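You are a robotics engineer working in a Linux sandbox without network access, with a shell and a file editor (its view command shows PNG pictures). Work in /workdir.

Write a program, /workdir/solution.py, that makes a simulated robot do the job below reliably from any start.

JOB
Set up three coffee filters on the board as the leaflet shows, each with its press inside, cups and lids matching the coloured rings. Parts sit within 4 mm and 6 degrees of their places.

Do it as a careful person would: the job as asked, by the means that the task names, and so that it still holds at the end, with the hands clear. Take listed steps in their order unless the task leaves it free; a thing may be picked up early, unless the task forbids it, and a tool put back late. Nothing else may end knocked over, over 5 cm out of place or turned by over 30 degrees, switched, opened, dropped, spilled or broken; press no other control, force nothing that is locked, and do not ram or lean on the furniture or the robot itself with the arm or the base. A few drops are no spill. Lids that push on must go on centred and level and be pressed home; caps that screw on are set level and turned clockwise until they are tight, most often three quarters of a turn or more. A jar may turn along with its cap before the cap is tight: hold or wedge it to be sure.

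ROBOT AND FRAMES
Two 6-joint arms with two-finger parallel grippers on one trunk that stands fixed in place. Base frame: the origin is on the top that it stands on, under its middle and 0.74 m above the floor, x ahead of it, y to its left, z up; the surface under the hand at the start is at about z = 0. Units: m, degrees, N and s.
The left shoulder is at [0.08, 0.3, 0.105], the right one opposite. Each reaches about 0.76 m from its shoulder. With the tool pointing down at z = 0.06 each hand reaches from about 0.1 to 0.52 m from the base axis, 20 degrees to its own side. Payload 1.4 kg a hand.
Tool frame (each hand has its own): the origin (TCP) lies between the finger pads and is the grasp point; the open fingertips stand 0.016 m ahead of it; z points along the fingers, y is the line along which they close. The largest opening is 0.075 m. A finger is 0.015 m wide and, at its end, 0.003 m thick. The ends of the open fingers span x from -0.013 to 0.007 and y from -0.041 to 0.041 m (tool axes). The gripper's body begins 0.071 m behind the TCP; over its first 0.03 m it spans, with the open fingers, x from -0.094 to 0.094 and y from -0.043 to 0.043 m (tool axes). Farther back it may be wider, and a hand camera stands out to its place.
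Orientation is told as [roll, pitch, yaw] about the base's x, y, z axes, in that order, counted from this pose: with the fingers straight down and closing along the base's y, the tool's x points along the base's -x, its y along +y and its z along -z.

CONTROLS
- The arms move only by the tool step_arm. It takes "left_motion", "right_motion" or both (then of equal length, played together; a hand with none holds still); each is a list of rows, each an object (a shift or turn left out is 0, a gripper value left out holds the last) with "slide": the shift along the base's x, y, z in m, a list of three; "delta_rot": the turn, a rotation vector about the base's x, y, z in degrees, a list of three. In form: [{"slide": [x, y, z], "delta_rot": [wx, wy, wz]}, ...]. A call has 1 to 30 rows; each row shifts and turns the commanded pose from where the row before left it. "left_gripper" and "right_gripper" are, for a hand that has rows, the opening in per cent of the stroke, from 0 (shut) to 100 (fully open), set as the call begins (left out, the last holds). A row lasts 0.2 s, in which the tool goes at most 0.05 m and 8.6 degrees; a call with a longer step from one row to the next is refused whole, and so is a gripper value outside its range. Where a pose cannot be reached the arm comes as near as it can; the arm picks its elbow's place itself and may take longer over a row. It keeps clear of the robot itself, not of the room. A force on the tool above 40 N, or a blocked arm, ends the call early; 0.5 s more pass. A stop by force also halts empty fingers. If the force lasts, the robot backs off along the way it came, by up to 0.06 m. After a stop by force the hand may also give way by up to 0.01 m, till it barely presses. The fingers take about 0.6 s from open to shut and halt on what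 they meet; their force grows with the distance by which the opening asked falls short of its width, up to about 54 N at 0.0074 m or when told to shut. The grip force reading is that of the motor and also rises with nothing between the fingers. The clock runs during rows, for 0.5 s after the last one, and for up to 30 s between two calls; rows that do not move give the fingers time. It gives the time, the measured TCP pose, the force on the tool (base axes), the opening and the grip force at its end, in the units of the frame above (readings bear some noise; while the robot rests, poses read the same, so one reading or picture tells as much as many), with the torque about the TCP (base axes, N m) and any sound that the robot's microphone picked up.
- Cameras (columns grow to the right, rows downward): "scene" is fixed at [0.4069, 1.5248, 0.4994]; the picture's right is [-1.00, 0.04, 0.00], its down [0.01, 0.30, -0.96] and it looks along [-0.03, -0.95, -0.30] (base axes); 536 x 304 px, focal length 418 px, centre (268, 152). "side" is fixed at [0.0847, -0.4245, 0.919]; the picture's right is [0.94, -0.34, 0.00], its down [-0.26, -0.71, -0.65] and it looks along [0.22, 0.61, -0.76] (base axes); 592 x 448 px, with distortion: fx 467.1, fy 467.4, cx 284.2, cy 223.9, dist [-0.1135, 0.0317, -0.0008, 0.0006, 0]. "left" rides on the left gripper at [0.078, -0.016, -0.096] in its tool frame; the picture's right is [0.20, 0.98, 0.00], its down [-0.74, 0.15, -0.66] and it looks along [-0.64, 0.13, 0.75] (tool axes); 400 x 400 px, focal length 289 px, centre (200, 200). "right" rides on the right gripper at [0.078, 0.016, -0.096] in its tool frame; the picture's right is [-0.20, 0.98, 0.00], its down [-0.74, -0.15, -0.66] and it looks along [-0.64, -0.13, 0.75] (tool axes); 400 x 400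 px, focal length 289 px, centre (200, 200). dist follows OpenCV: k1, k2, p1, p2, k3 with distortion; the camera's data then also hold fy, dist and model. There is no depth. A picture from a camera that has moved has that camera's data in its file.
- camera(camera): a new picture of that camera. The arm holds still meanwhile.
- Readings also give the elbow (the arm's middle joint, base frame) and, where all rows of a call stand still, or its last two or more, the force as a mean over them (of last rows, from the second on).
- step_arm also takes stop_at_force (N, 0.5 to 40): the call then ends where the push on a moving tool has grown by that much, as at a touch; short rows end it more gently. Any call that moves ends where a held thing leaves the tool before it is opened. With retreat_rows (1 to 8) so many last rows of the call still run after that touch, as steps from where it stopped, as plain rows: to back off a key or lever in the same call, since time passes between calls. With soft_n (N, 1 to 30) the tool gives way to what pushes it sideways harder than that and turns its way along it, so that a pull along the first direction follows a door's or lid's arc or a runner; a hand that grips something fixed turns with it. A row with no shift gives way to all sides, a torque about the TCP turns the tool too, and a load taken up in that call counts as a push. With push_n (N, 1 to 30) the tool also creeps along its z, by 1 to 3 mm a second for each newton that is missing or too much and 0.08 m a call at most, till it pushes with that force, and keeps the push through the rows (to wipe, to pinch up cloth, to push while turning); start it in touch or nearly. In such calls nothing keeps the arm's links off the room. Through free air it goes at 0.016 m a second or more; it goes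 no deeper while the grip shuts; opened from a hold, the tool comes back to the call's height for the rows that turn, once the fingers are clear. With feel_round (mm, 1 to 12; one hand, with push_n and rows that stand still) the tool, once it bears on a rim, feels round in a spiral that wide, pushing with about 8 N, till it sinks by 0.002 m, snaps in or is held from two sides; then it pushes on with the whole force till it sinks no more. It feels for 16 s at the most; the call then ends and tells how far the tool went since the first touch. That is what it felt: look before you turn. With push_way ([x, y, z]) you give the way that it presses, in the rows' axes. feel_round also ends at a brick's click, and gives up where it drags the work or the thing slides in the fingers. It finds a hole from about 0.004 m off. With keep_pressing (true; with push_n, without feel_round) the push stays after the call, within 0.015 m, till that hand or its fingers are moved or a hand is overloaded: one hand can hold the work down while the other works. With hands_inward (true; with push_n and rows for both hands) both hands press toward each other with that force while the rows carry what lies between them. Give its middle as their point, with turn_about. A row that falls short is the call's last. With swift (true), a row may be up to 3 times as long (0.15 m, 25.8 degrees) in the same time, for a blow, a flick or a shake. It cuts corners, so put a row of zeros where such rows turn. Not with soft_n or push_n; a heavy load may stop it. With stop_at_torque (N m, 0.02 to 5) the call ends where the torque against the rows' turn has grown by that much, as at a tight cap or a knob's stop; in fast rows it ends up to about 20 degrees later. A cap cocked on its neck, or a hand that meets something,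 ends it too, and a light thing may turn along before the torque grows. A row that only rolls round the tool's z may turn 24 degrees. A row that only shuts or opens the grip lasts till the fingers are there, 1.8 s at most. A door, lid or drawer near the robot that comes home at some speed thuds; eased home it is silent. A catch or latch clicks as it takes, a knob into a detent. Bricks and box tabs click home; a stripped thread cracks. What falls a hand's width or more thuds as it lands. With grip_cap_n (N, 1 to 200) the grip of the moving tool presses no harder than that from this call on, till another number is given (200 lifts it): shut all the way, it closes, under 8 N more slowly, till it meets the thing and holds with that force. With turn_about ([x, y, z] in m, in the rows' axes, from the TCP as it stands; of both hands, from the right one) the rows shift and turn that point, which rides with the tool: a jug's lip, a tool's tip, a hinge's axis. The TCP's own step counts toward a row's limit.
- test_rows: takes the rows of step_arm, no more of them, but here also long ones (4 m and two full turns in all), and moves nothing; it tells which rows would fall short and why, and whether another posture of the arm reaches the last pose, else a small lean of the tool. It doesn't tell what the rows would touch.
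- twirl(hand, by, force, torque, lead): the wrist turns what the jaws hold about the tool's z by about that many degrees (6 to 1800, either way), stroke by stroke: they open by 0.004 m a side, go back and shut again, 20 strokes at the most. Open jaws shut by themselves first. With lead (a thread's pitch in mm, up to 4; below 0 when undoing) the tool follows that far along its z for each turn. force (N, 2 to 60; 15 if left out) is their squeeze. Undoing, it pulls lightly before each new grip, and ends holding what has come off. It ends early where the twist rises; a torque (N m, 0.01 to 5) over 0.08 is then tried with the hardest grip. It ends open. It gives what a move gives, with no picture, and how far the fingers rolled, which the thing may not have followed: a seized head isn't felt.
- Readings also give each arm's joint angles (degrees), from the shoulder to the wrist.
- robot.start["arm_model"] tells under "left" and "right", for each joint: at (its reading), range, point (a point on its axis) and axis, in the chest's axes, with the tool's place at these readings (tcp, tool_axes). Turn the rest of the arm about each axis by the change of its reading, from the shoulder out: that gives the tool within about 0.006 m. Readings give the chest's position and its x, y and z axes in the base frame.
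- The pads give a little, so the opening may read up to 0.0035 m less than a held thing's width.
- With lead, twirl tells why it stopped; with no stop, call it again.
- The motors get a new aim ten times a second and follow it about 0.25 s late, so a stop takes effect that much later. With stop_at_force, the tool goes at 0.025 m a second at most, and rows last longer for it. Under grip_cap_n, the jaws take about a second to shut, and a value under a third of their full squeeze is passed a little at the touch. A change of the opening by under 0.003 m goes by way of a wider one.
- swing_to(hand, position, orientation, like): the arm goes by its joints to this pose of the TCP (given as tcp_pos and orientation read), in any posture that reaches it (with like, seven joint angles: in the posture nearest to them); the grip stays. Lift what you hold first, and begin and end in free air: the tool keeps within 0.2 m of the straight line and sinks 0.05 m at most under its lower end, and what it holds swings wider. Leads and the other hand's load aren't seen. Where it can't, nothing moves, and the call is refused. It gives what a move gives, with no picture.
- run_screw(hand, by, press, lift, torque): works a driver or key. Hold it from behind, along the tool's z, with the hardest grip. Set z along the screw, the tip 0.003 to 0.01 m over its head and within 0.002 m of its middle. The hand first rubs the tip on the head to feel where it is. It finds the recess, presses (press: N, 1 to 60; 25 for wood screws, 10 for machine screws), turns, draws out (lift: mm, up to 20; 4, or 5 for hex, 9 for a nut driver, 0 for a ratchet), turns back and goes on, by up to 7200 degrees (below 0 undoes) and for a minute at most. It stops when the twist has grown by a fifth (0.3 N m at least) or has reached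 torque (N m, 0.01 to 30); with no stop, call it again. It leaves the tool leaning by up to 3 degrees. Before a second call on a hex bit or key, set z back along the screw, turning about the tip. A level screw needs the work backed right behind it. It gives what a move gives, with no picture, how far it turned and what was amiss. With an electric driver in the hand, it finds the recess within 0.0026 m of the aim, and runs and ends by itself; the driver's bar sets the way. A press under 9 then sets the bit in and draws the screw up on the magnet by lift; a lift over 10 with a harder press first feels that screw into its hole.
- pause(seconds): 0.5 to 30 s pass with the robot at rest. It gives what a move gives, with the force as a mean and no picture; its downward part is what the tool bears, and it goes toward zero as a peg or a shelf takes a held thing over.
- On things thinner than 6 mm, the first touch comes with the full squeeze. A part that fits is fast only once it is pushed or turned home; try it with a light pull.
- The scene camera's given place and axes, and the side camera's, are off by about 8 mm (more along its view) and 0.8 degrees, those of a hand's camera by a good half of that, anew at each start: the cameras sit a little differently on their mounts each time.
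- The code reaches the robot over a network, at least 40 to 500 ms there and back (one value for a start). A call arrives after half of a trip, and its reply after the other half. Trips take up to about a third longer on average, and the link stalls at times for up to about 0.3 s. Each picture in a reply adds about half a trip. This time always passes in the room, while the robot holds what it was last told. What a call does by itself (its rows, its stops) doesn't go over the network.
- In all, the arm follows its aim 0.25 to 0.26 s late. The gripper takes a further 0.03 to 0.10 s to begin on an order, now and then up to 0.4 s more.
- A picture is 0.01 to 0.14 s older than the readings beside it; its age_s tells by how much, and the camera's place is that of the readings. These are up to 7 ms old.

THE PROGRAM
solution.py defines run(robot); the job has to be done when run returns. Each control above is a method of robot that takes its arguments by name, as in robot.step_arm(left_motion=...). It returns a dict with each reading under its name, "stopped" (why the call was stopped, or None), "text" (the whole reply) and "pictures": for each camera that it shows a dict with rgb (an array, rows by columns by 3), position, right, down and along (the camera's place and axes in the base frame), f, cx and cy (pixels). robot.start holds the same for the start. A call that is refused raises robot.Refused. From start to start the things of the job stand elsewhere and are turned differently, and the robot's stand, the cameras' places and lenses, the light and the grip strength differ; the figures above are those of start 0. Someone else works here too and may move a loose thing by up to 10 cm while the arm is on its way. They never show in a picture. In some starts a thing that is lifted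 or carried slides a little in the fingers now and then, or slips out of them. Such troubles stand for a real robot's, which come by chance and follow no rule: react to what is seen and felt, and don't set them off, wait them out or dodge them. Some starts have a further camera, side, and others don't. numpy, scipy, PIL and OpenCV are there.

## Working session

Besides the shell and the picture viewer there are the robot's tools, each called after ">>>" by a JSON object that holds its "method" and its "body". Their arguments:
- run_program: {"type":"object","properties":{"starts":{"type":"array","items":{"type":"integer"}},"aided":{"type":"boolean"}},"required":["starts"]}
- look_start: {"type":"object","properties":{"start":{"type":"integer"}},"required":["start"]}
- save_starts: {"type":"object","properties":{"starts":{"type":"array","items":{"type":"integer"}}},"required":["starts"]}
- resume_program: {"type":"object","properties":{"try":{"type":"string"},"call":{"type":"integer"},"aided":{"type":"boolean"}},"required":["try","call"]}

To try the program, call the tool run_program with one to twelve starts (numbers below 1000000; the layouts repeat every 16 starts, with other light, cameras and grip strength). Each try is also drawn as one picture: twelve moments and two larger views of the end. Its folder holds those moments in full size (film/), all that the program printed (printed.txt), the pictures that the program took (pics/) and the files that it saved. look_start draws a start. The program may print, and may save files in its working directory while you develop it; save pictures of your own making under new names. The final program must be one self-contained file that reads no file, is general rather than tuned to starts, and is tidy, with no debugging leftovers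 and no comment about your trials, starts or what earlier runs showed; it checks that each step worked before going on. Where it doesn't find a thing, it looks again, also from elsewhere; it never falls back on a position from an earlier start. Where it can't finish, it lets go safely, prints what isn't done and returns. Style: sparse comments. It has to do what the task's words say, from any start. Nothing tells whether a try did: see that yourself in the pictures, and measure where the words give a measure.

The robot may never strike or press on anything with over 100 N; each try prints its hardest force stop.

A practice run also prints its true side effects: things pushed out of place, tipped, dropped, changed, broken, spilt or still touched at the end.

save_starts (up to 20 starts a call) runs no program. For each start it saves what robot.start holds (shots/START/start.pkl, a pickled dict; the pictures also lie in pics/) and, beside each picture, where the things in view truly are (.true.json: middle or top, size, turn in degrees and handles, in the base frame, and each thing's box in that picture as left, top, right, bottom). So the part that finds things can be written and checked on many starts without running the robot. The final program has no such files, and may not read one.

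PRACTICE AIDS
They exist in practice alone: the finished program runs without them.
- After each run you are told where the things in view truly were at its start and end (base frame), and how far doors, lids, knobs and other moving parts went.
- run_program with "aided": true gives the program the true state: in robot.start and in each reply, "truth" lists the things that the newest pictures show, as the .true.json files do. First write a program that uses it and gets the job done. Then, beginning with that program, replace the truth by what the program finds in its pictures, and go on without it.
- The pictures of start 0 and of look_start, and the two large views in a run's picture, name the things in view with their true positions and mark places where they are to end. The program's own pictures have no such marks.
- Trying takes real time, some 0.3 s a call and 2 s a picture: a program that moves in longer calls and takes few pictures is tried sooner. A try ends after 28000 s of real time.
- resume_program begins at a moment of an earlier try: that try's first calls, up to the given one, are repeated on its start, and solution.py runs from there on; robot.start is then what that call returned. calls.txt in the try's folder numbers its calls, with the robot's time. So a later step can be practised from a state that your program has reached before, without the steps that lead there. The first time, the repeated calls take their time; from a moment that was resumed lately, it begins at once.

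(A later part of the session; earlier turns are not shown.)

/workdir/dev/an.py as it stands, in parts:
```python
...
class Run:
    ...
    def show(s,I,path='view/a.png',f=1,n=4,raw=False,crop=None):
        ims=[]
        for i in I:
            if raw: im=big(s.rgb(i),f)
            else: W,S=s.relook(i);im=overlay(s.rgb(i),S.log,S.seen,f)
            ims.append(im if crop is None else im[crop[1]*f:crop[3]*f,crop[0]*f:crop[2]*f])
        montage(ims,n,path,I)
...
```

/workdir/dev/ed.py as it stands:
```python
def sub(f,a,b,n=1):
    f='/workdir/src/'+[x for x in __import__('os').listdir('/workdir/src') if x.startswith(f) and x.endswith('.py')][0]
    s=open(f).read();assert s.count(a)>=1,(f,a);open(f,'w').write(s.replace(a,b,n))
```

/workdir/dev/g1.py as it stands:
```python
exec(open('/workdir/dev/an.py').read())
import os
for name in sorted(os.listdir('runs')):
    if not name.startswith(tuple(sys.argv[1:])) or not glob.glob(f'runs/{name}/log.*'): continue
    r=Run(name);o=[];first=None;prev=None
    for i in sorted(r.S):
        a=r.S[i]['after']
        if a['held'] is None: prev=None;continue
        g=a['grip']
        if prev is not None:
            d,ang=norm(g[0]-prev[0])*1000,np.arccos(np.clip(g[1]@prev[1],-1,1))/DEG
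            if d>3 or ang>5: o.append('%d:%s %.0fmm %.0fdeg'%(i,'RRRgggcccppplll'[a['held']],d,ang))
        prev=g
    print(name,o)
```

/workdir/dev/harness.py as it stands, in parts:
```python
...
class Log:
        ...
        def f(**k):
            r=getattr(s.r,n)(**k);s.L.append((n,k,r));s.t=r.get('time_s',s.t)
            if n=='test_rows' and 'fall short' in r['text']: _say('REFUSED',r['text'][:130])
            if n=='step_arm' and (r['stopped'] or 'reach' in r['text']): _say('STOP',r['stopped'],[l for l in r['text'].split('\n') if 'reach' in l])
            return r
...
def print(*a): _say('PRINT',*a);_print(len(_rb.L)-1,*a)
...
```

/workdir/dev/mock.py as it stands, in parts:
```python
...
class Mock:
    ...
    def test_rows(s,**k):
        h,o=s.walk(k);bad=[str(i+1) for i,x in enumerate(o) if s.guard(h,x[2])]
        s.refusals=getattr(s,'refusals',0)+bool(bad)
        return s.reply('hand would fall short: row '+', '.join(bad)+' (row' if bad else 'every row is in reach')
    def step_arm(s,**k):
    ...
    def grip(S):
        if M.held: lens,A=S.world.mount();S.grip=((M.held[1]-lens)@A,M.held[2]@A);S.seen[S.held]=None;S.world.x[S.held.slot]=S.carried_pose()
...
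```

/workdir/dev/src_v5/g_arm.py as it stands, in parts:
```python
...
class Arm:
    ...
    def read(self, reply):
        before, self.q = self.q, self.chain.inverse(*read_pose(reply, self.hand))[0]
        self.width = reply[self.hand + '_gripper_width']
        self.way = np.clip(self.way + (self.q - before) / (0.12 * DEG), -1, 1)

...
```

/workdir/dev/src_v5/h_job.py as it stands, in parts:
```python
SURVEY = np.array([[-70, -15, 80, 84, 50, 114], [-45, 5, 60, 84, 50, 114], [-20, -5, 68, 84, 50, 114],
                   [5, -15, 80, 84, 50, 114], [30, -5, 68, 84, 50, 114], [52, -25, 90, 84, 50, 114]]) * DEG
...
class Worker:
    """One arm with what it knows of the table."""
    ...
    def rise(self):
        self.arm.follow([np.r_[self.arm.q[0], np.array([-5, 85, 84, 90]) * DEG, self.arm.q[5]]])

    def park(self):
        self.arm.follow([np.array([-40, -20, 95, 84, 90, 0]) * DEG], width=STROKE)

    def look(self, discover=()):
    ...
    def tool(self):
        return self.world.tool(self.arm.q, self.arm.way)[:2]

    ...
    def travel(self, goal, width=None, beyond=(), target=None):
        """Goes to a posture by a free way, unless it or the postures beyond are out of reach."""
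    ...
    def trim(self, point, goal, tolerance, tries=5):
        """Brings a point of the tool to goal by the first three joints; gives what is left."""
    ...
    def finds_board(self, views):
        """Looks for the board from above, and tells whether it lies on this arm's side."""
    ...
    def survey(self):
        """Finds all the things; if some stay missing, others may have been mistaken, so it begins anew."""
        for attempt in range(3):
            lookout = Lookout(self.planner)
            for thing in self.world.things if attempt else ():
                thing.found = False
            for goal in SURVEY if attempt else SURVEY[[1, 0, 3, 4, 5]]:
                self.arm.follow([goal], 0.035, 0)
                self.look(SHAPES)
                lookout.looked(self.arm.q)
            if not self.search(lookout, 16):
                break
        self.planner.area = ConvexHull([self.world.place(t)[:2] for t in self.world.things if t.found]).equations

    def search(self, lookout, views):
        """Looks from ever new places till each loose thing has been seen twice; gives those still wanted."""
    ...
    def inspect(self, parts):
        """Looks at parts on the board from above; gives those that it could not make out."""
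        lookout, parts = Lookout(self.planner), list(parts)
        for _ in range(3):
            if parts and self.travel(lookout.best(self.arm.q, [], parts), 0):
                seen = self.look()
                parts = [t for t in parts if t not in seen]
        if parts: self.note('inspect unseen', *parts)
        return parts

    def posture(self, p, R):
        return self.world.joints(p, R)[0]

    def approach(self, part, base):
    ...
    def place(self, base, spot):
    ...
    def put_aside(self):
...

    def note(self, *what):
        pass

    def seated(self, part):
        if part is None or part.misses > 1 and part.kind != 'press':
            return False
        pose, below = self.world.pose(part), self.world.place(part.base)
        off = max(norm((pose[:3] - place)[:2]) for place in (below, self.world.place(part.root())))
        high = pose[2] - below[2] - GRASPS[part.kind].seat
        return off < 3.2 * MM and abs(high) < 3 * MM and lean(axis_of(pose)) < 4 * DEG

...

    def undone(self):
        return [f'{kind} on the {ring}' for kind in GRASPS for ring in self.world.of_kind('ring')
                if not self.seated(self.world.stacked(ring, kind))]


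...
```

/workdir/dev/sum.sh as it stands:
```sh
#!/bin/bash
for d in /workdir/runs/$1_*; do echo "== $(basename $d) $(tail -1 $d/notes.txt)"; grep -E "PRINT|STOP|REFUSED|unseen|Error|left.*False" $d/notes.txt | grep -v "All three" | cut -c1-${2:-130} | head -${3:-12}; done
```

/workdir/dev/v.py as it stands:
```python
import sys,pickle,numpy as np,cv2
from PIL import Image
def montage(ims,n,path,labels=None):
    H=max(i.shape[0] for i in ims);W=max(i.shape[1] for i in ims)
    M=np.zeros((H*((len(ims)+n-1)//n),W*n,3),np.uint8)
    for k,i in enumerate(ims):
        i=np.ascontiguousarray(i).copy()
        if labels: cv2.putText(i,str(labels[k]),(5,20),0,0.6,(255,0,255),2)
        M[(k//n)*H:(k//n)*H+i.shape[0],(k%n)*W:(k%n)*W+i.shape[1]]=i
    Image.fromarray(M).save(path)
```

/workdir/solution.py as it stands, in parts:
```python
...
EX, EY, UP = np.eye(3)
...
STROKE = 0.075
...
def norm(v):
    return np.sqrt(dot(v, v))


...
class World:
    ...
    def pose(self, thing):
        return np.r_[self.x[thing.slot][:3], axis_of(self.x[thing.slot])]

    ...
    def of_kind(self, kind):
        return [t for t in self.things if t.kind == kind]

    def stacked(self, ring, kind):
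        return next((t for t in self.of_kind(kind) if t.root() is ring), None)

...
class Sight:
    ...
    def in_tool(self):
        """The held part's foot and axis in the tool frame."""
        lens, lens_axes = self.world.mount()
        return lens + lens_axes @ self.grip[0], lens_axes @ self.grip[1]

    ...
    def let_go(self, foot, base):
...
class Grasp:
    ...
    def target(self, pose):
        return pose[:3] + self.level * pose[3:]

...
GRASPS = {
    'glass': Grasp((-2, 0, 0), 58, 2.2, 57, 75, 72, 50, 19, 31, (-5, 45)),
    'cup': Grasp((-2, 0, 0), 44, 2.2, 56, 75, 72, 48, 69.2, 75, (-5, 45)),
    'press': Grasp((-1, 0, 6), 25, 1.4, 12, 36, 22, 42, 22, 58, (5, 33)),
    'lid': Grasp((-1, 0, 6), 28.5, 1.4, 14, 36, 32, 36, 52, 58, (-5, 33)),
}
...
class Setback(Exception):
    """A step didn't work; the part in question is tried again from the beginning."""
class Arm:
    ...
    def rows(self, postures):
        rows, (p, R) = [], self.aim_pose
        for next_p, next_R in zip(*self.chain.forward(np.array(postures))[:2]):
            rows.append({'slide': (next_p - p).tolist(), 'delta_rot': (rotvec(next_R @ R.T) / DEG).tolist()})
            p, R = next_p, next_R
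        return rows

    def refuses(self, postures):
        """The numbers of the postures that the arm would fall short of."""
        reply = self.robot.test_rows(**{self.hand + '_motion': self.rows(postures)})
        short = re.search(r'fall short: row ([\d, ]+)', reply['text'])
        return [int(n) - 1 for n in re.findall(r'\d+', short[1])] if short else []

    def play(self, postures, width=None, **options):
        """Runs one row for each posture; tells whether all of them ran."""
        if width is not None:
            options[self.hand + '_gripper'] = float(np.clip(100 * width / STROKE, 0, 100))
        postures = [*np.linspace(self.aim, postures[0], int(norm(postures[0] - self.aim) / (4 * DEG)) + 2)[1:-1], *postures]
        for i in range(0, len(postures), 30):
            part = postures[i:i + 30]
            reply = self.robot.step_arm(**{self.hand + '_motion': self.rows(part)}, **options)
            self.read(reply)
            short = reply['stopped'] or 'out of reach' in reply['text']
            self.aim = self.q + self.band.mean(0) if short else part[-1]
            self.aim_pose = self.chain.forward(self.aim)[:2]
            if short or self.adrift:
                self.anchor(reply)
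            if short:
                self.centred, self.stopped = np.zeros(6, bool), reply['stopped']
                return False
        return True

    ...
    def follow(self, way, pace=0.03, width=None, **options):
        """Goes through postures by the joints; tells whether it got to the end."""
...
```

>>> {"method": "run_program", "body": {"starts": [31,46,28,56,47,44,20,50], "aided": true}}

```text
start 31: the program ran to its end; ended at 594 s after 355 calls; force stops 0; side effects: none; picture: runs/021_start31/film.png
truly, at the start (base frame, m): milk glass middle [0.497, 0.513, 0.038], turned -145.0 degrees; red filter cup middle [0.016, 0.174, 0.029], turned -139.0 degrees; filter press middle [0.316, 0.346, 0.014], turned -146.0 degrees; red filter lid middle [0.215, 0.19, 0.014], turned -131.0 degrees; milk glass middle [0.269, -0.005, 0.038], turned -158.0 degrees; gold filter cup middle [0.637, 0.32, 0.029], turned -108.0 degrees; filter press middle [0.249, 0.305, 0.014], turned -134.0 degrees; gold filter lid middle [0.141, 0.09, 0.014], turned -146.0 degrees; milk glass middle [0.536, 0.371, 0.038], turned -147.0 degrees; green filter cup middle [0.212, -0.126, 0.029], turned -132.0 degrees; filter press middle [0.378, 0.396, 0.014], turned -122.0 degrees; green filter lid middle [0.449, 0.442, 0.014], turned -142.0 degrees; coffee board middle [0.385, 0.209, 0.016], turned -135.0 degrees; condensed milk tin middle [0.364, -0.421, 0.043], turned -117.0 degrees; roast coffee tin middle [0.293, -0.491, 0.043], turned -113.0 degrees; leaflet middle [0.637, -0.002, 0.133], turned -148.0 degrees
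truly, at the end (base frame, m): milk glass middle [0.311, 0.134, 0.057], turned 156.0 degrees; red filter cup middle [0.461, 0.283, 0.117], turned 18.0 degrees; filter press middle [0.384, 0.208, 0.124], turned -171.0 degrees; red filter lid middle [0.461, 0.283, 0.154], turned -119.0 degrees; milk glass middle [0.385, 0.209, 0.057], turned -118.0 degrees; gold filter cup middle [0.385, 0.209, 0.117], turned -101.0 degrees; filter press middle [0.311, 0.135, 0.124], turned 171.0 degrees; gold filter lid middle [0.385, 0.209, 0.154], turned -93.0 degrees; milk glass middle [0.46, 0.284, 0.057], turned -158.0 degrees; green filter cup middle [0.311, 0.134, 0.117], turned -125.0 degrees; filter press middle [0.461, 0.283, 0.124], turned -141.0 degrees; green filter lid middle [0.312, 0.134, 0.154], turned 165.0 degrees; roast coffee tin middle [0.293, -0.491, 0.043], turned -113.0 degrees; condensed milk tin middle [0.364, -0.421, 0.043], turned -117.0 degrees; coffee board middle [0.385, 0.209, 0.016], turned -135.0 degrees; peppercorn tin middle [0.032, -0.753, 0.043], turned -157.0 degrees
355 All three filters are set up.

start 46: the program ran to its end; ended at 598 s after 326 calls; force stops 0; side effects: none; picture: runs/021_start46/film.png
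truly, at the start (base frame, m): milk glass middle [0.474, 0.488, 0.038], turned -153.0 degrees; red filter cup middle [0.084, 0.15, 0.029], turned -132.0 degrees; filter press middle [0.333, 0.247, 0.014], turned -131.0 degrees; red filter lid middle [0.211, 0.126, 0.014], turned -157.0 degrees; milk glass middle [0.244, -0.048, 0.038], turned -131.0 degrees; gold filter cup middle [0.655, 0.345, 0.029], turned -139.0 degrees; filter press middle [0.261, 0.2, 0.014], turned -142.0 degrees; gold filter lid middle [0.123, 0.036, 0.014], turned -168.0 degrees; milk glass middle [0.547, 0.298, 0.038], turned -143.0 degrees; green filter cup middle [0.137, -0.119, 0.029], turned -128.0 degrees; filter press middle [0.295, 0.325, 0.014], turned -158.0 degrees; green filter lid middle [0.45, 0.374, 0.014], turned -141.0 degrees; coffee board middle [0.385, 0.138, 0.016], turned -135.0 degrees; condensed milk tin middle [0.364, -0.491, 0.043], turned -117.0 degrees; roast coffee tin middle [0.293, -0.562, 0.043], turned -113.0 degrees; leaflet middle [0.58, -0.054, 0.133], turned -125.0 degrees
truly, at the end (base frame, m): milk glass middle [0.312, 0.064, 0.057], turned 140.0 degrees; red filter cup middle [0.46, 0.212, 0.117], turned -94.0 degrees; filter press middle [0.46, 0.212, 0.124], turned -123.0 degrees; red filter lid middle [0.46, 0.212, 0.154], turned -120.0 degrees; milk glass middle [0.385, 0.138, 0.057], turned -95.0 degrees; gold filter cup middle [0.385, 0.137, 0.117], turned -170.0 degrees; filter press middle [0.386, 0.137, 0.124], turned -142.0 degrees; gold filter lid middle [0.386, 0.137, 0.154], turned -118.0 degrees; milk glass middle [0.459, 0.212, 0.057], turned -155.0 degrees; green filter cup middle [0.312, 0.064, 0.117], turned -91.0 degrees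; filter press middle [0.312, 0.063, 0.124], turned 152.0 degrees; green filter lid middle [0.312, 0.063, 0.154], turned 165.0 degrees; roast coffee tin middle [0.293, -0.562, 0.043], turned -113.0 degrees; condensed milk tin middle [0.364, -0.491, 0.043], turned -117.0 degrees; coffee board middle [0.385, 0.138, 0.016], turned -135.0 degrees
326 All three filters are set up.

start 28: the program ran to its end; ended at 617 s after 395 calls; force stops 0; side effects: none; picture: runs/021_start28/film.png
truly, at the start (base frame, m): milk glass middle [0.523, 0.512, 0.038], turned -167.0 degrees; red filter cup middle [0.051, 0.142, 0.029], turned -117.0 degrees; filter press middle [0.353, 0.311, 0.014], turned -163.0 degrees; red filter lid middle [0.228, 0.179, 0.014], turned -132.0 degrees; milk glass middle [0.348, -0.066, 0.038], turned -97.0 degrees; gold filter cup middle [0.749, 0.373, 0.029], turned -136.0 degrees; filter press middle [0.315, 0.226, 0.014], turned -121.0 degrees; gold filter lid middle [0.194, 0.07, 0.014], turned -148.0 degrees; milk glass middle [0.621, 0.282, 0.038], turned -126.0 degrees; green filter cup middle [0.153, -0.038, 0.029], turned -100.0 degrees; filter press middle [0.428, 0.346, 0.014], turned -125.0 degrees; green filter lid middle [0.583, 0.397, 0.014], turned -121.0 degrees; coffee board middle [0.421, 0.173, 0.016], turned -135.0 degrees; condensed milk tin middle [0.4, -0.456, 0.043], turned -117.0 degrees; roast coffee tin middle [0.329, -0.527, 0.043], turned -113.0 degrees; leaflet middle [0.654, -0.133, 0.133], turned -134.0 degrees
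truly, at the end (base frame, m): milk glass middle [0.346, 0.099, 0.057], turned 133.0 degrees; red filter cup middle [0.495, 0.248, 0.117], turned -11.0 degrees; filter press middle [0.346, 0.099, 0.124], turned 158.0 degrees; red filter lid middle [0.496, 0.248, 0.154], turned -123.0 degrees; milk glass middle [0.421, 0.172, 0.057], turned -69.0 degrees; gold filter cup middle [0.422, 0.172, 0.117], turned -162.0 degrees; filter press middle [0.421, 0.173, 0.124], turned -124.0 degrees; gold filter lid middle [0.422, 0.173, 0.154], turned -106.0 degrees; milk glass middle [0.496, 0.248, 0.057], turned -130.0 degrees; green filter cup middle [0.347, 0.099, 0.117], turned -59.0 degrees; filter press middle [0.494, 0.248, 0.124], turned -155.0 degrees; green filter lid middle [0.347, 0.099, 0.154], turned -167.0 degrees; roast coffee tin middle [0.329, -0.527, 0.043], turned -113.0 degrees; condensed milk tin middle [0.4, -0.456, 0.043], turned -117.0 degrees; coffee board middle [0.421, 0.173, 0.016], turned -135.0 degrees; peppercorn tin middle [0.067, -0.788, 0.043], turned -157.0 degrees
113 the red cup is not where it was
395 All three filters are set up.

start 56: the program ran to its end; ended at 637 s after 401 calls; force stops 0; side effects: none; picture: runs/021_start56/film.png
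truly, at the start (base frame, m): milk glass middle [0.474, 0.548, 0.038], turned -143.0 degrees; red filter cup middle [0.03, 0.148, 0.029], turned -117.0 degrees; filter press middle [0.349, 0.325, 0.014], turned -129.0 degrees; red filter lid middle [0.192, 0.23, 0.014], turned -132.0 degrees; milk glass middle [0.246, 0.043, 0.038], turned -142.0 degrees; gold filter cup middle [0.704, 0.417, 0.029], turned -121.0 degrees; filter press middle [0.262, 0.303, 0.014], turned -159.0 degrees; gold filter lid middle [0.183, 0.095, 0.014], turned -131.0 degrees; milk glass middle [0.524, 0.382, 0.038], turned -140.0 degrees; green filter cup middle [0.177, -0.052, 0.029], turned -116.0 degrees; filter press middle [0.383, 0.399, 0.014], turned -138.0 degrees; green filter lid middle [0.463, 0.447, 0.014], turned -137.0 degrees; coffee board middle [0.385, 0.209, 0.016], turned -135.0 degrees; condensed milk tin middle [0.364, -0.421, 0.043], turned -117.0 degrees; leaflet middle [0.584, 0.044, 0.133], turned -128.0 degrees
truly, at the end (base frame, m): milk glass middle [0.311, 0.135, 0.057], turned 153.0 degrees; red filter cup middle [0.46, 0.282, 0.117], turned -40.0 degrees; filter press middle [0.459, 0.282, 0.124], turned -136.0 degrees; red filter lid middle [0.461, 0.282, 0.154], turned -141.0 degrees; milk glass middle [0.386, 0.21, 0.057], turned -73.0 degrees; gold filter cup middle [0.386, 0.209, 0.117], turned -139.0 degrees; filter press middle [0.386, 0.208, 0.124], turned 170.0 degrees; gold filter lid middle [0.386, 0.208, 0.154], turned -88.0 degrees; milk glass middle [0.459, 0.282, 0.057], turned -152.0 degrees; green filter cup middle [0.311, 0.134, 0.117], turned -78.0 degrees; filter press middle [0.311, 0.133, 0.124], turned 172.0 degrees; green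 filter lid middle [0.311, 0.134, 0.154], turned 169.0 degrees; roast coffee tin middle [0.293, -0.491, 0.043], turned -113.0 degrees; condensed milk tin middle [0.364, -0.421, 0.043], turned -117.0 degrees; coffee board middle [0.385, 0.209, 0.016], turned -135.0 degrees; leaflet middle [0.584, 0.044, 0.133], turned -128.0 degrees
127 the red cup slipped out
401 All three filters are set up.

start 47: the program ran to its end; ended at 720 s after 350 calls; force stops 0; side effects: none; picture: runs/021_start47/film.png
truly, at the start (base frame, m): milk glass middle [0.497, 0.513, 0.038], turned -145.0 degrees; red filter cup middle [0.016, 0.174, 0.029], turned -139.0 degrees; filter press middle [0.316, 0.346, 0.014], turned -146.0 degrees; red filter lid middle [0.215, 0.19, 0.014], turned -131.0 degrees; milk glass middle [0.269, -0.005, 0.038], turned -158.0 degrees; gold filter cup middle [0.637, 0.32, 0.029], turned -108.0 degrees; filter press middle [0.249, 0.305, 0.014], turned -134.0 degrees; gold filter lid middle [0.141, 0.09, 0.014], turned -146.0 degrees; milk glass middle [0.536, 0.371, 0.038], turned -147.0 degrees; green filter cup middle [0.212, -0.126, 0.029], turned -132.0 degrees; filter press middle [0.378, 0.396, 0.014], turned -122.0 degrees; green filter lid middle [0.449, 0.442, 0.014], turned -142.0 degrees; coffee board middle [0.385, 0.209, 0.016], turned -135.0 degrees; condensed milk tin middle [0.364, -0.421, 0.043], turned -117.0 degrees; roast coffee tin middle [0.293, -0.491, 0.043], turned -113.0 degrees; leaflet middle [0.637, -0.002, 0.133], turned -148.0 degrees
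truly, at the end (base frame, m): milk glass middle [0.311, 0.134, 0.057], turned 156.0 degrees; red filter cup middle [0.46, 0.283, 0.117], turned 19.0 degrees; filter press middle [0.386, 0.209, 0.124], turned -172.0 degrees; red filter lid middle [0.461, 0.283, 0.154], turned -118.0 degrees; milk glass middle [0.385, 0.209, 0.057], turned -118.0 degrees; gold filter cup middle [0.385, 0.209, 0.117], turned -100.0 degrees; filter press middle [0.312, 0.134, 0.124], turned 170.0 degrees; gold filter lid middle [0.386, 0.208, 0.154], turned -92.0 degrees; milk glass middle [0.46, 0.283, 0.057], turned -158.0 degrees; green filter cup middle [0.312, 0.134, 0.117], turned -121.0 degrees; filter press middle [0.46, 0.283, 0.124], turned -142.0 degrees; green filter lid middle [0.313, 0.134, 0.154], turned 165.0 degrees; roast coffee tin middle [0.293, -0.491, 0.043], turned -113.0 degrees; condensed milk tin middle [0.364, -0.421, 0.043], turned -117.0 degrees; coffee board middle [0.385, 0.209, 0.016], turned -135.0 degrees; peppercorn tin middle [0.032, -0.753, 0.043], turned -157.0 degrees
159 the fingers did not get round the green cup
350 All three filters are set up.

start 44: the program ran to its end; ended at 687 s after 388 calls; force stops 0; side effects: none; picture: runs/021_start44/film.png
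truly, at the start (base frame, m): milk glass middle [0.523, 0.512, 0.038], turned -167.0 degrees; red filter cup middle [0.051, 0.142, 0.029], turned -117.0 degrees; filter press middle [0.353, 0.311, 0.014], turned -163.0 degrees; red filter lid middle [0.228, 0.179, 0.014], turned -132.0 degrees; milk glass middle [0.348, -0.066, 0.038], turned -97.0 degrees; gold filter cup middle [0.749, 0.373, 0.029], turned -136.0 degrees; filter press middle [0.315, 0.226, 0.014], turned -121.0 degrees; gold filter lid middle [0.194, 0.07, 0.014], turned -148.0 degrees; milk glass middle [0.621, 0.282, 0.038], turned -126.0 degrees; green filter cup middle [0.153, -0.038, 0.029], turned -100.0 degrees; filter press middle [0.428, 0.346, 0.014], turned -125.0 degrees; green filter lid middle [0.583, 0.397, 0.014], turned -121.0 degrees; coffee board middle [0.421, 0.173, 0.016], turned -135.0 degrees; condensed milk tin middle [0.4, -0.456, 0.043], turned -117.0 degrees; roast coffee tin middle [0.329, -0.527, 0.043], turned -113.0 degrees; leaflet middle [0.654, -0.133, 0.133], turned -134.0 degrees
truly, at the end (base frame, m): milk glass middle [0.346, 0.1, 0.057], turned 133.0 degrees; red filter cup middle [0.497, 0.248, 0.117], turned -63.0 degrees; filter press middle [0.346, 0.099, 0.124], turned 158.0 degrees; red filter lid middle [0.498, 0.248, 0.154], turned -123.0 degrees; milk glass middle [0.421, 0.173, 0.057], turned -72.0 degrees; gold filter cup middle [0.421, 0.172, 0.117], turned -161.0 degrees; filter press middle [0.421, 0.172, 0.124], turned -124.0 degrees; gold filter lid middle [0.422, 0.172, 0.154], turned -107.0 degrees; milk glass middle [0.496, 0.248, 0.057], turned -131.0 degrees; green filter cup middle [0.346, 0.1, 0.117], turned -60.0 degrees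; filter press middle [0.496, 0.248, 0.124], turned -155.0 degrees; green filter lid middle [0.346, 0.099, 0.154], turned -168.0 degrees; roast coffee tin middle [0.329, -0.527, 0.043], turned -113.0 degrees; condensed milk tin middle [0.4, -0.456, 0.043], turned -117.0 degrees; coffee board middle [0.421, 0.173, 0.016], turned -135.0 degrees; peppercorn tin middle [0.067, -0.788, 0.043], turned -157.0 degrees
388 All three filters are set up.

start 20: the program ran to its end; ended at 673 s after 388 calls; force stops 0; side effects: none; picture: runs/021_start20/film.png
truly, at the start (base frame, m): milk glass middle [0.478, 0.529, 0.038], turned -141.0 degrees; red filter cup middle [0.052, 0.148, 0.029], turned -116.0 degrees; filter press middle [0.319, 0.335, 0.014], turned -138.0 degrees; red filter lid middle [0.206, 0.22, 0.014], turned -114.0 degrees; milk glass middle [0.226, 0.018, 0.038], turned -129.0 degrees; gold filter cup middle [0.713, 0.384, 0.029], turned -169.0 degrees; filter press middle [0.295, 0.261, 0.014], turned -130.0 degrees; gold filter lid middle [0.113, 0.111, 0.014], turned -125.0 degrees; milk glass middle [0.572, 0.232, 0.038], turned -115.0 degrees; green filter cup middle [0.295, -0.057, 0.029], turned -131.0 degrees; filter press middle [0.395, 0.372, 0.014], turned -125.0 degrees; green filter lid middle [0.345, 0.447, 0.014], turned -121.0 degrees; coffee board middle [0.385, 0.209, 0.016], turned -135.0 degrees; condensed milk tin middle [0.364, -0.421, 0.043], turned -117.0 degrees; roast coffee tin middle [0.293, -0.491, 0.043], turned -113.0 degrees; leaflet middle [0.663, -0.006, 0.133], turned -137.0 degrees
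truly, at the end (base frame, m): milk glass middle [0.31, 0.135, 0.057], turned 158.0 degrees; red filter cup middle [0.46, 0.284, 0.117], turned -53.0 degrees; filter press middle [0.31, 0.133, 0.124], turned -179.0 degrees; red filter lid middle [0.461, 0.283, 0.154], turned -115.0 degrees; milk glass middle [0.385, 0.209, 0.057], turned -87.0 degrees; gold filter cup middle [0.386, 0.209, 0.117], turned 174.0 degrees; filter press middle [0.386, 0.208, 0.124], turned -136.0 degrees; gold filter lid middle [0.386, 0.208, 0.154], turned -83.0 degrees; milk glass middle [0.46, 0.284, 0.057], turned -75.0 degrees; green filter cup middle [0.31, 0.134, 0.117], turned -117.0 degrees; filter press middle [0.46, 0.283, 0.124], turned -104.0 degrees; green filter lid middle [0.311, 0.134, 0.154], turned 179.0 degrees; roast coffee tin middle [0.293, -0.491, 0.043], turned -113.0 degrees; condensed milk tin middle [0.364, -0.421, 0.043], turned -117.0 degrees; coffee board middle [0.385, 0.209, 0.016], turned -135.0 degrees; peppercorn tin middle [0.032, -0.753, 0.043], turned -157.0 degrees
388 All three filters are set up.

start 50: the program ran to its end; ended at 594 s after 344 calls; force stops 0; side effects: none; picture: runs/021_start50/film.png
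truly, at the start (base frame, m): milk glass middle [0.345, 0.504, 0.038], turned -164.0 degrees; red filter cup middle [0.073, 0.067, 0.029], turned -137.0 degrees; filter press middle [0.305, 0.351, 0.014], turned -143.0 degrees; red filter lid middle [0.181, 0.229, 0.014], turned -121.0 degrees; milk glass middle [0.256, 0.006, 0.038], turned -138.0 degrees; gold filter cup middle [0.542, 0.495, 0.029], turned -117.0 degrees; filter press middle [0.288, 0.27, 0.014], turned -137.0 degrees; gold filter lid middle [0.106, 0.175, 0.014], turned -140.0 degrees; milk glass middle [0.556, 0.359, 0.038], turned -142.0 degrees; green filter cup middle [0.143, -0.065, 0.029], turned -139.0 degrees; filter press middle [0.382, 0.378, 0.014], turned -121.0 degrees; green filter lid middle [0.441, 0.435, 0.014], turned -142.0 degrees; coffee board middle [0.385, 0.209, 0.016], turned -135.0 degrees; condensed milk tin middle [0.364, -0.421, 0.043], turned -117.0 degrees; roast coffee tin middle [0.293, -0.491, 0.043], turned -113.0 degrees; leaflet middle [0.566, -0.049, 0.133], turned -136.0 degrees
truly, at the end (base frame, m): milk glass middle [0.312, 0.135, 0.057], turned 125.0 degrees; red filter cup middle [0.461, 0.283, 0.117], turned -11.0 degrees; filter press middle [0.312, 0.133, 0.124], turned 171.0 degrees; red filter lid middle [0.461, 0.283, 0.154], turned -128.0 degrees; milk glass middle [0.386, 0.209, 0.057], turned -96.0 degrees; gold filter cup middle [0.387, 0.208, 0.117], turned -155.0 degrees; filter press middle [0.387, 0.208, 0.124], turned -145.0 degrees; gold filter lid middle [0.388, 0.208, 0.154], turned -113.0 degrees; milk glass middle [0.46, 0.283, 0.057], turned -132.0 degrees; green filter cup middle [0.312, 0.134, 0.117], turned -94.0 degrees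; filter press middle [0.461, 0.283, 0.124], turned -143.0 degrees; green filter lid middle [0.312, 0.134, 0.154], turned 165.0 degrees; roast coffee tin middle [0.293, -0.491, 0.043], turned -113.0 degrees; condensed milk tin middle [0.364, -0.421, 0.043], turned -117.0 degrees; coffee board middle [0.385, 0.209, 0.016], turned -135.0 degrees; peppercorn tin middle [0.032, -0.753, 0.043], turned -157.0 degrees
26 the glass is not where it was
344 All three filters are set up.
```

```bash
cd /workdir && dev/sum.sh 021 && python dev/g1.py 021 && sed -n '/^11[0-9] /,/^14[0-9] /p' runs/021_start56/notes.txt | head -40; grep -n -B6 -A6 "did not get" runs/021_start47/notes.txt
```

```text
== 021_start20 388 t673 END wall 877 cpu 105
245 t431 left press [0.0, 0.2, -0.0] False 0.0
305 t533 inspect unseen press press
== 021_start28 395 t617 END wall 842 cpu 98
113 t184 PRINT the red cup is not where it was
321 t501 inspect unseen press
== 021_start31 355 t593 END wall 769 cpu 87
== 021_start44 388 t686 END wall 886 cpu 99
== 021_start46 326 t598 END wall 804 cpu 89
193 t360 left press [-0.1, -0.0, 0.0] False 0.0
== 021_start47 350 t720 END wall 897 cpu 91
159 t333 PRINT the fingers did not get round the green cup
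== 021_start50 344 t594 END wall 784 cpu 96
26 t62 PRINT the glass is not where it was
== 021_start56 401 t636 END wall 878 cpu 104
126 t208 STOP stopped in row 8 (left hand): the held thing left the tool; the commanded pose is now the measured one []
127 t209 PRINT the red cup slipped out
021_start20 ['227:p 4mm 1deg']
021_start28 []
021_start31 []
021_start44 ['79:g 5mm 4deg', '85:g 4mm 3deg', '111:g 4mm 3deg', '138:c 7mm 1deg']
021_start46 []
021_start47 []
021_start50 []
021_start56 ['70:g 19mm 5deg', '75:g 7mm 3deg', '192:c 4mm 3deg']
112 t185 left glass [0.3, 0.1, -0.6] True 0.2
120 t199 grasp red cup [0.3, 0.9, 0.5]
126 t208 STOP stopped in row 8 (left hand): the held thing left the tool; the commanded pose is now the measured one []
127 t209 PRINT the red cup slipped out
127 t209 search red cup
130 t216 search red cup
138 t232 grasp red cup [0.5, -1.3, 0.1]
148 t249 hover red cup [-0.0, -0.3, 1.3] True
31-144 t305 hover gold cup [0.1, 0.0, 0.7] True
32-145 t305 hover gold cup [0.3, 0.1, 0.8] True
33-147 t310 sunk gold cup [-0.7, -0.2, 0.8]
34-148 t310 down gold cup [-0.5, -0.1, 0.7] True 1.0
35-151 t316 left gold cup [-1.2, 0.4, 0.3] True 0.4
36-157 t330 grasp green cup [-0.1, 0.3, 0.7]
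37:159 t333 PRINT the fingers did not get round the green cup
38-159 t333 search green cup
39-162 t339 search green cup
40-171 t362 grasp green cup [-0.1, 0.3, -1.1]
41-180 t380 hover green cup [0.6, 0.3, -0.7] True
42-181 t384 sunk green cup [-0.1, -0.2, 0.5]
43-182 t384 down green cup [0.1, -0.5, 0.5] True 0.4
```

```bash
cd /workdir && cat dev/a13.py dev/ed.py; cat dev/lib.py | head -60; python - <<'E'
exec(open('/workdir/dev/an.py').read())
r=Run('021_start47');I=[i for i in sorted(r.S) if 152<=i<=172]
for i in I:
    print(i,r.S[i]['caller'],[(f[0],round(f[1],2),round(f[2],2),f[4]) for f in r.S[i]['fits'] if 'green cup' in f[0]],[t['centre'] for t in r.L[i][2]['truth'] if t['name']=='green filter cup'])
r.show(I[:8])
E
```

```text
exec(open('/workdir/dev/an.py').read())
r=Run(sys.argv[1]);h=r.S[max(r.S)]['hand'];M={m[0]:m for m in moves(r,h)};who=sys.argv[4]
for i in range(int(sys.argv[2]),int(sys.argv[3])):
    n,k,rep=r.L[i]
    tr=[x for x in rep.get('truth',[]) if x['name'].replace('filter ','').replace('milk ','')==who]
    if n=='test_rows': continue
    p=np.array(rep.get(h+'_tcp_pos',[0,0,0]));tr=min(tr,key=lambda x:norm(np.array(x['centre'])-p)) if tr else None
    if n=='camera': print(i,'   look',r.S[i]['caller'][1],np.array(tr['centre'])*1000 if tr else '',tr['tilt'] if tr else '',[(f[0],round(float(f[1]),2)) for f in r.S[i]['fits'] if f[0]==who][:1],(r.restore(i,'after')[1].in_tool()[0]*1000) if r.S[i]['after']['held'] is not None else '')
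    else: print(i,n[:4],len(k.get(h+'_motion',[])),'t%.1f'%rep['time_s'],'p',(p*1000).round(),'w%.1f'%(rep[h+'_gripper_width']*1000),'g',rep[h+'_grasp_force'],'F',np.array(rep[h+'_wrist_force']),(rep['stopped'] or '')[:150],[l for l in rep['text'].split('\n') if 'sound' in l or 'thud' in l])
def sub(f,a,b,n=1):
    f='/workdir/src/'+[x for x in __import__('os').listdir('/workdir/src') if x.startswith(f) and x.endswith('.py')][0]
    s=open(f).read();assert s.count(a)>=1,(f,a);open(f,'w').write(s.replace(a,b,n))
import sys,glob,pickle,time
sys.path.insert(0,'/workdir/dev')
from v import montage
for _f in sorted(glob.glob('/workdir/src/*.py')): exec(compile(open(_f).read(),_f,'exec'))
np.set_printoptions(precision=1,suppress=True,linewidth=200)
def dots(im,uv,col,f):
    for u in uv: cv2.circle(im,tuple((((u+0.5)*f-0.5)*16).round().astype(int).tolist()),int(16*(0.5 if f<2 else 1)),col,-1,cv2.LINE_AA,4)
def big(rgb,f): return cv2.resize(np.ascontiguousarray(rgb),None,fx=f,fy=f,interpolation=cv2.INTER_CUBIC)
def true_things(truth):
    out=[]
    for t in truth:
        n=t['name'].split();c=np.array(t['centre']);k=n[-1]
        if k in SHAPES: out.append((k,n[0] if n[0] in COLOURS else None,np.array([c[0],c[1],t['foot_top_z'][0]])))
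        if k=='board':
            u=np.array([np.cos(np.radians(t['yaw'])),np.sin(np.radians(t['yaw'])),0])
            out+=[('ring',None,np.r_[c[:2],0]+u*0.105*i) for i in(-1,0,1)]
    return out
def overlay(rgb,log,seen,f=1):
    im=big(rgb,f)
    for t,fit in log:
        if not hasattr(fit,'dbg'): continue
        line,o,w,g=fit.dbg;used=any(fit is x for x in seen.values())
        dots(im,line.uv[g>0.3],(0,0,255) if used else (0,255,255),f);dots(im,line.uv[g<=0.3],(255,0,255),f)
        u=(line.uv.mean(0)*f).astype(int);cv2.putText(im,'%s %.2f'%((t.kind[0] if isinstance(t,Thing) else t[0][0].upper()+str(t[1])[:1]),fit.quality),(int(u[0])-15,int(line.uv[:,1].max()*f)+10),0,0.35*f**.5,(0,0,0) if used else (255,0,0),1,cv2.LINE_AA)
    return im
154 ['set_up', 'approach'] [('green cup', np.float64(0.93), np.float64(1.0), True)] [[0.212, -0.126, 0.029]]
156 ['set_up', 'pick'] [('green cup', np.float64(0.29), np.float64(1.0), False)] [[0.266, -0.081, 0.029]]
159 ['pick', 'leave'] [('green cup', np.float64(0.12), np.float64(1.0), False)] [[0.268, -0.079, 0.029]]
162 ['recover', 'search'] [('green cup', np.float64(0.09), np.float64(1.0), False)] [[0.268, -0.079, 0.029]]
165 ['recover', 'search'] [('green cup', np.float64(0.99), np.float64(1.0), True)] [[0.268, -0.079, 0.029]]
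168 ['set_up', 'approach'] [('green cup', np.float64(0.94), np.float64(1.0), True)] [[0.268, -0.079, 0.029]]
170 ['set_up', 'pick'] [('green cup', np.float64(0.9), np.float64(1.0), True)] [[0.268, -0.079, 0.029]]
```

View /workdir/view/a.png

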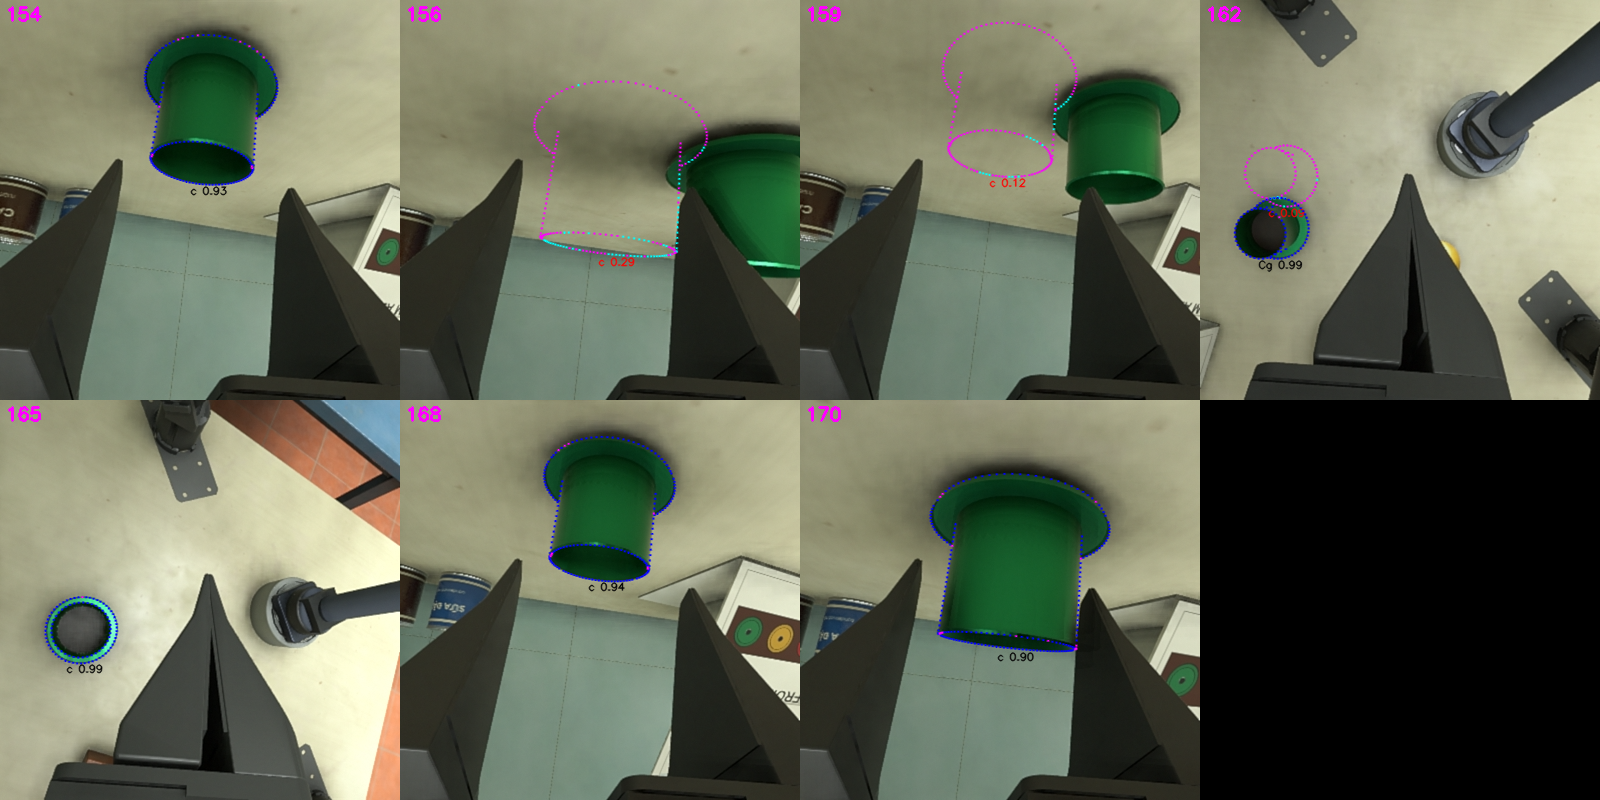

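```bash
cd /workdir && cat > /tmp/e.py <<'E'
exec(open('/workdir/dev/ed.py').read())
import re,glob
sub('h',"""            self.look()
            error = self.trim(grasp.point, grasp.target(world.pose(part)), np.full(3, grasp.slack))
            self.note('grasp', part, error)
            if part.misses or norm(error) > 3 * grasp.slack:
""","""            self.look()
            if part.misses:
                part.misses += 1
                raise Setback(f'the {part} is not between the fingers')
            error = self.trim(grasp.point, grasp.target(world.pose(part)), np.full(3, grasp.slack))
            self.note('grasp', part, error)
            if norm(error) > 3 * grasp.slack:
""")
sub('h',"""            if not self.search(lookout, 16):
                break
        self.planner.area = ConvexHull([self.world.place(t)[:2] for t in self.world.things if t.found]).equations
""","""            missing = self.search(lookout, 16)
            if not missing:
                self.planner.area = ConvexHull([self.world.place(t)[:2] for t in self.world.things]).equations
                return
        raise Setback('not to be found: ' + ', '.join(map(str, missing)))
""")
sub('h',"""    def note(self, *what):
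        pass

""","")
s=open('src/h_job.py').read()
i=s.index('    def undone(self):')
s=s[:i]+'''    def withdraw(self):
        """Sets down whatever is held and takes the hand up, clear of everything."""
        self.put_aside()
        if self.sight.held:
            p, R = self.tool()
            drop = (p + R @ self.sight.in_tool()[0])[2]
            way = [self.posture(p - share * drop * UP, R) for share in np.linspace(0.2, 1, 5)]
            self.arm.follow(way, 0.005, stop_at_force=12)
            self.arm.grip(STROKE)
            self.sight.let_go(self.world.place(self.sight.held), None)
        for goal in sorted(SURVEY, key=lambda q: norm(q - self.arm.q)):
            if self.tool()[0][2] > 0.23 or self.travel(goal):
                break

    def undone(self):
        return [f'{kind} on the {ring}' for kind in GRASPS for ring in self.world.of_kind('ring')
                if not self.seated(self.world.stacked(ring, kind))]


def nearest_worker(robot):
    """The arm on whose side the board lies; the other one is parked."""
    workers = [Worker(robot, hand) for hand in ('left', 'right')]
    for worker in workers:
        worker.rise()
    for views in (SURVEY[2:4], SURVEY):
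        for worker, other in (workers, workers[::-1]):
            other.park()
            if worker.finds_board(views):
                return worker
    return None


def run(robot):
    worker = nearest_worker(robot)
    if worker is None:
        print('Not done: the board was not found.')
        return
    for stage in (worker.work, worker.withdraw):
        try:
            stage()
        except Setback as trouble:
            print(trouble)
    undone = worker.undone()
    print('Not done: ' + ', '.join(undone) if undone else 'All three filters are set up.')
'''
open('src/h_job.py','w').write(s)
sub('g',"""        reply = self.robot.test_rows(**{self.hand + '_motion': self.rows(postures)})
""","""        try:
            reply = self.robot.test_rows(**{self.hand + '_motion': self.rows(postures)})
        except self.robot.Refused:
            return [len(postures) // 2]
""")
sub('g',"""            reply = self.robot.step_arm(**{self.hand + '_motion': self.rows(part)}, **options)
""","""            try:
                reply = self.robot.step_arm(**{self.hand + '_motion': self.rows(part)}, **options)
            except self.robot.Refused as refusal:
                self.stopped = str(refusal)
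                return False
""")
E
python /tmp/e.py && cat > dev/final.sh <<'E'
#!/bin/bash
cd /workdir; cat src/*.py | grep -vE "self\.note\(|self\.log\b|self\.dbg\b" > solution.py; python -m py_compile solution.py && wc -l solution.py
E
chmod +x dev/final.sh; grep -nE "self\.note\(|self\.log\b|self\.dbg\b" src/*.py; cat dev/mock.py dev/par.sh; python -m pyflakes --version; which flake8 pylint pycodestyle
```

```text
src/c_vision.py:171:        self.dbg = line, offset, weight, good
src/e_sight.py:136:        self.log = []
src/e_sight.py:155:            self.log.append((thing, fit))
src/e_sight.py:184:                    self.log.append(((kind, colour), fit))
src/e_sight.py:251:            self.log.append(((thing.kind, None), fit))
src/e_sight.py:289:        self.log.append((part, fit))
src/h_job.py:134:            self.note('search', *wanted)
src/h_job.py:149:        if parts: self.note('inspect unseen', *parts)
src/h_job.py:183:            self.note('grasp', part, error)
src/h_job.py:233:                self.note('hover', part, error, part in self.sight.seen)
src/h_job.py:245:        self.note('sunk', part, self.levers(point)[0] - seat())
src/h_job.py:249:                self.note('deep', part, self.levers(point)[0] - seat())
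src/h_job.py:253:        self.note('down', part, error, part in self.sight.seen, round(lean(self.world.axis(part)) / DEG, 1))
src/h_job.py:286:        self.note('left', part, world.place(part) - seat(), part in self.sight.seen, round(lean(world.axis(part)) / DEG, 1))
exec(open('/workdir/dev/lib.py').read())
import json,traceback
BOARDS={11:((0.428,-0.18),-45),7:((0.385,0.209),-135),9:((0.428,-0.18),-45)}
def layout(s):
    T={}
    for f in glob.glob(f'/workdir/shots/{s}/pics/*.true.json')+glob.glob(f'/workdir/shots/{(s+16)%32}/pics/*.true.json'):
        for t in json.load(open(f))['things']: T[(t['name'],tuple(t['centre']))]=t
    return list(T.values())
class Mock:
    class Refused(Exception): pass
    def __init__(s,n,seed=0,trouble=0):
        s.start=pickle.load(open(f'/workdir/shots/{n}/start.pkl','rb'));s.rng=np.random.default_rng(seed);s.trouble=trouble
        T=layout(n);s.things=[[k,c,p] for k,c,p in true_things(T)]
        if n%16 in BOARDS and not any(t[0]=='ring' for t in s.things): c,y=BOARDS[n%16];s.things+=[['ring',None,np.r_[c,0]+0.105*i*np.array([np.cos(y*DEG),np.sin(y*DEG),0])] for i in(-1,0,1)]
        rings=[t for t in s.things if t[0]=='ring'][:3];s.things=[t for t in s.things if t[0]!='ring']+rings
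        s.ok=len(s.things)==15
        for t,c in zip(rings,COLOURS): t[1]=c
        s.ch={h:Chain(s.start,h) for h in('left','right')};s.cmd={h:read_pose(s.start,h) for h in s.ch};s.q={h:s.ch[h].inverse(*s.cmd[h])[0] for h in s.ch}
        s.w={h:0.075 for h in s.ch};s.held=None;s.calls=0;s.t=0;s.mingap=9
    def guard(s,h,q):
        if not hasattr(s,'P'): s.P={x:Planner(World(s.ch[x],x),None) for x in s.ch}
        return s.P[h].leeway(q[None],s.w[h] if s.w[h]>0.02 else 0.02)[0]<0.0025 or s.ch[h].room(q)<0
    def reply(s,text='',**k):
        r=dict(stopped=None,text=text,time_s=s.t,pictures=s.start['pictures'],**k)
        for h in s.ch:
            p,R=s.ch[h].forward(s.q[h])[:2];r[h+'_tcp_pos']=p;r[h+'_orientation']=Rotation.from_matrix(R@TOOL_DOWN).as_euler('xyz',degrees=True);r[h+'_gripper_width']=s.w[h];r[h+'_wrist_force']=[0,0,0];r[h+'_joint angles']=[0]*7
        s.calls+=1;return r
    def camera(s,camera): return s.reply()
    def swing_to(s,hand,position,orientation,like):
        c=read_pose({hand+'_tcp_pos':position,hand+'_orientation':orientation},hand)
        if s.guard(hand,s.ch[hand].inverse(*c)[0]): raise s.Refused('no')
        s.cmd[hand]=c;return s.reply()
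    def walk(s,k):
        h='left' if 'left_motion' in k else 'right';p,R=s.cmd[h];assert 0<len(k[h+'_motion'])<=30;out=[]
        for row in k[h+'_motion']: p=p+row['slide'];R=rot(np.array(row['delta_rot'])*DEG)@R;out.append((p,R,s.ch[h].inverse(p,R)[0]))
        return h,out
    def test_rows(s,**k):
        h,o=s.walk(k);bad=[str(i+1) for i,x in enumerate(o) if s.guard(h,x[2])]
        s.refusals=getattr(s,'refusals',0)+bool(bad)
        return s.reply('hand would fall short: row '+', '.join(bad)+' (row' if bad else 'every row is in reach')
    def step_arm(s,**k):
        h,o=s.walk(k);s.t+=0.2*len(o)+0.8
        for row in k[h+'_motion']:
            if norm(np.array(row['slide']))>0.05 or norm(np.array(row['delta_rot']))>8.6: raise s.Refused('row too long')
        if h+'_gripper' in k:
            w=k[h+'_gripper']*0.00075;p,R=s.ch[h].forward(s.q[h])[:2]
            if s.held and w>0.005:
                s.held=None
            if not s.held:
                s.w[h]=w
                for t in s.things:
                    if t[0] in GRASPS and w==0 and norm(GRASPS[t[0]].tcp(upright(t[2]),R)-p)<0.006: s.held=(t,(t[2]-p)@R,UP@R);s.w[h]=GRASPS[t[0]].width
        for p,R,q in o:
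            if s.guard(h,q): s.cmd[h]=s.ch[h].forward(s.q[h])[:2];return s.reply('out of reach')
            s.cmd[h]=p,R;s.q[h]=np.clip(s.q[h],q-0.3*DEG,q+0.4*DEG)
            if s.held: p,R=s.ch[h].forward(s.q[h])[:2];s.held[0][2]=p+R@s.held[1]
        if s.held and s.rng.random()<s.trouble*0.02 and len(o)>6:
            t=s.held[0];t[2]=s.free(t,t[2]);s.held=None;s.w[h]=0;print('  (slip)');s.cmd[h]=s.ch[h].forward(s.q[h])[:2];return dict(s.reply(),stopped='left the tool')
        if not s.held and s.rng.random()<s.trouble*0.03:
            c=[t for t in s.things if t[0]!='ring' and t[2][2]<0.002]
            if c: t=c[s.rng.integers(len(c))];t[2]=s.free(t,t[2]);print('  (moved',t[0],t[1],')')
        return s.reply()
    def free(s,t,at):
        for i in range(2000):
            p=at*[1,1,0]+s.rng.uniform(-1,1,3)*[0.07,0.07,0]*(1+i/500)
            if all(norm((p-o[2])[:2])>0.09 for o in s.things if o is not t) and 0.15<min(norm(p-c.foot) for c in s.ch.values())<0.64 and norm(p)>0.11: return p
def patch(M):
    def vis(S,t): return S.pic.inside(t[2]+0.03*UP) and norm(t[2]-S.pic.eye)<0.7
    def track(S):
        W=S.world
        for th in W.things:
            if th.found and th is not S.held and S.pic.inside(W.place(th)+0.03*UP):
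                c=[t for t in M.things if t[0]==th.kind and t[1]==th.colour and norm(t[2]-W.place(th))<0.01]
                if c: W.x[th.slot]=upright(c[0][2]);th.hits+=1;th.misses=0;S.seen[th]=None
                else: th.misses+=1
        if S.held: W.x[S.held.slot]=S.carried_pose()
    def discover(S,kinds):
        W=S.world
        for t in M.things:
            if vis(S,t) and t[2][2]<0.003 and S.plausible(t[2]):
                o=[x for x in W.of_kind(t[0]) if x.colour==t[1] and x not in S.seen and not x.base and (not x.found or x.misses)]
                if o: th=min(o,key=lambda x:norm(W.place(x)-t[2]) if x.found else 0.12);W.put(th,upright(t[2]),standing(20));th.hits=1;S.seen[th]=None
    def grip(S):
        if M.held: lens,A=S.world.mount();S.grip=((M.held[1]-lens)@A,M.held[2]@A);S.seen[S.held]=None;S.world.x[S.held.slot]=S.carried_pose()
    pic=Picture(M.start['pictures']['left'])
    def take(S,data,q,way,width): S.pic,S.hulls,S.seen,S.log=pic,hand_hulls(width),{},[];S.world.advance(q,way);S.world.aim(pic)
    Sight.track,Sight.discover,Sight.watch_grip,Sight.take=track,discover,grip,take
if __name__=='__main__':
    for n in eval(sys.argv[1]):
        M=Mock(n,n,float(sys.argv[2]) if len(sys.argv)>2 else 0)
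        if not M.ok: print(n,'incomplete',len(M.things));continue
        patch(M);t0=time.time()
        if len(sys.argv)>3: Worker.note=lambda s,*a:print(M.calls,*[(x*1000).round(1) if isinstance(x,np.ndarray) else x for x in a])
        try: run(M)
        except Exception: print(traceback.format_exc()[-900:])
        print(n,'calls',M.calls,'t %.0f'%M.t,'cpu %.0f'%(time.time()-t0),'refusals',M.refusals,flush=True)
#!/bin/bash
cd /workdir; export OMP_NUM_THREADS=1 OPENBLAS_NUM_THREADS=1
python dev/mock.py "$1" $3 > /tmp/m1.txt 2>&1 & python dev/mock.py "$2" $3 > /tmp/m2.txt 2>&1; wait; cat /tmp/m1.txt /tmp/m2.txt | grep -v "All three" | uniq -c | cut -c1-160
python3.13: No module named pyflakes
which: no flake8 in (/usr/local/sbin:/usr/local/bin:/usr/sbin:/usr/bin:/sbin:/bin)
which: no pylint in (/usr/local/sbin:/usr/local/bin:/usr/sbin:/usr/bin:/sbin:/bin)
which: no pycodestyle in (/usr/local/sbin:/usr/local/bin:/usr/sbin:/usr/bin:/sbin:/bin)
```

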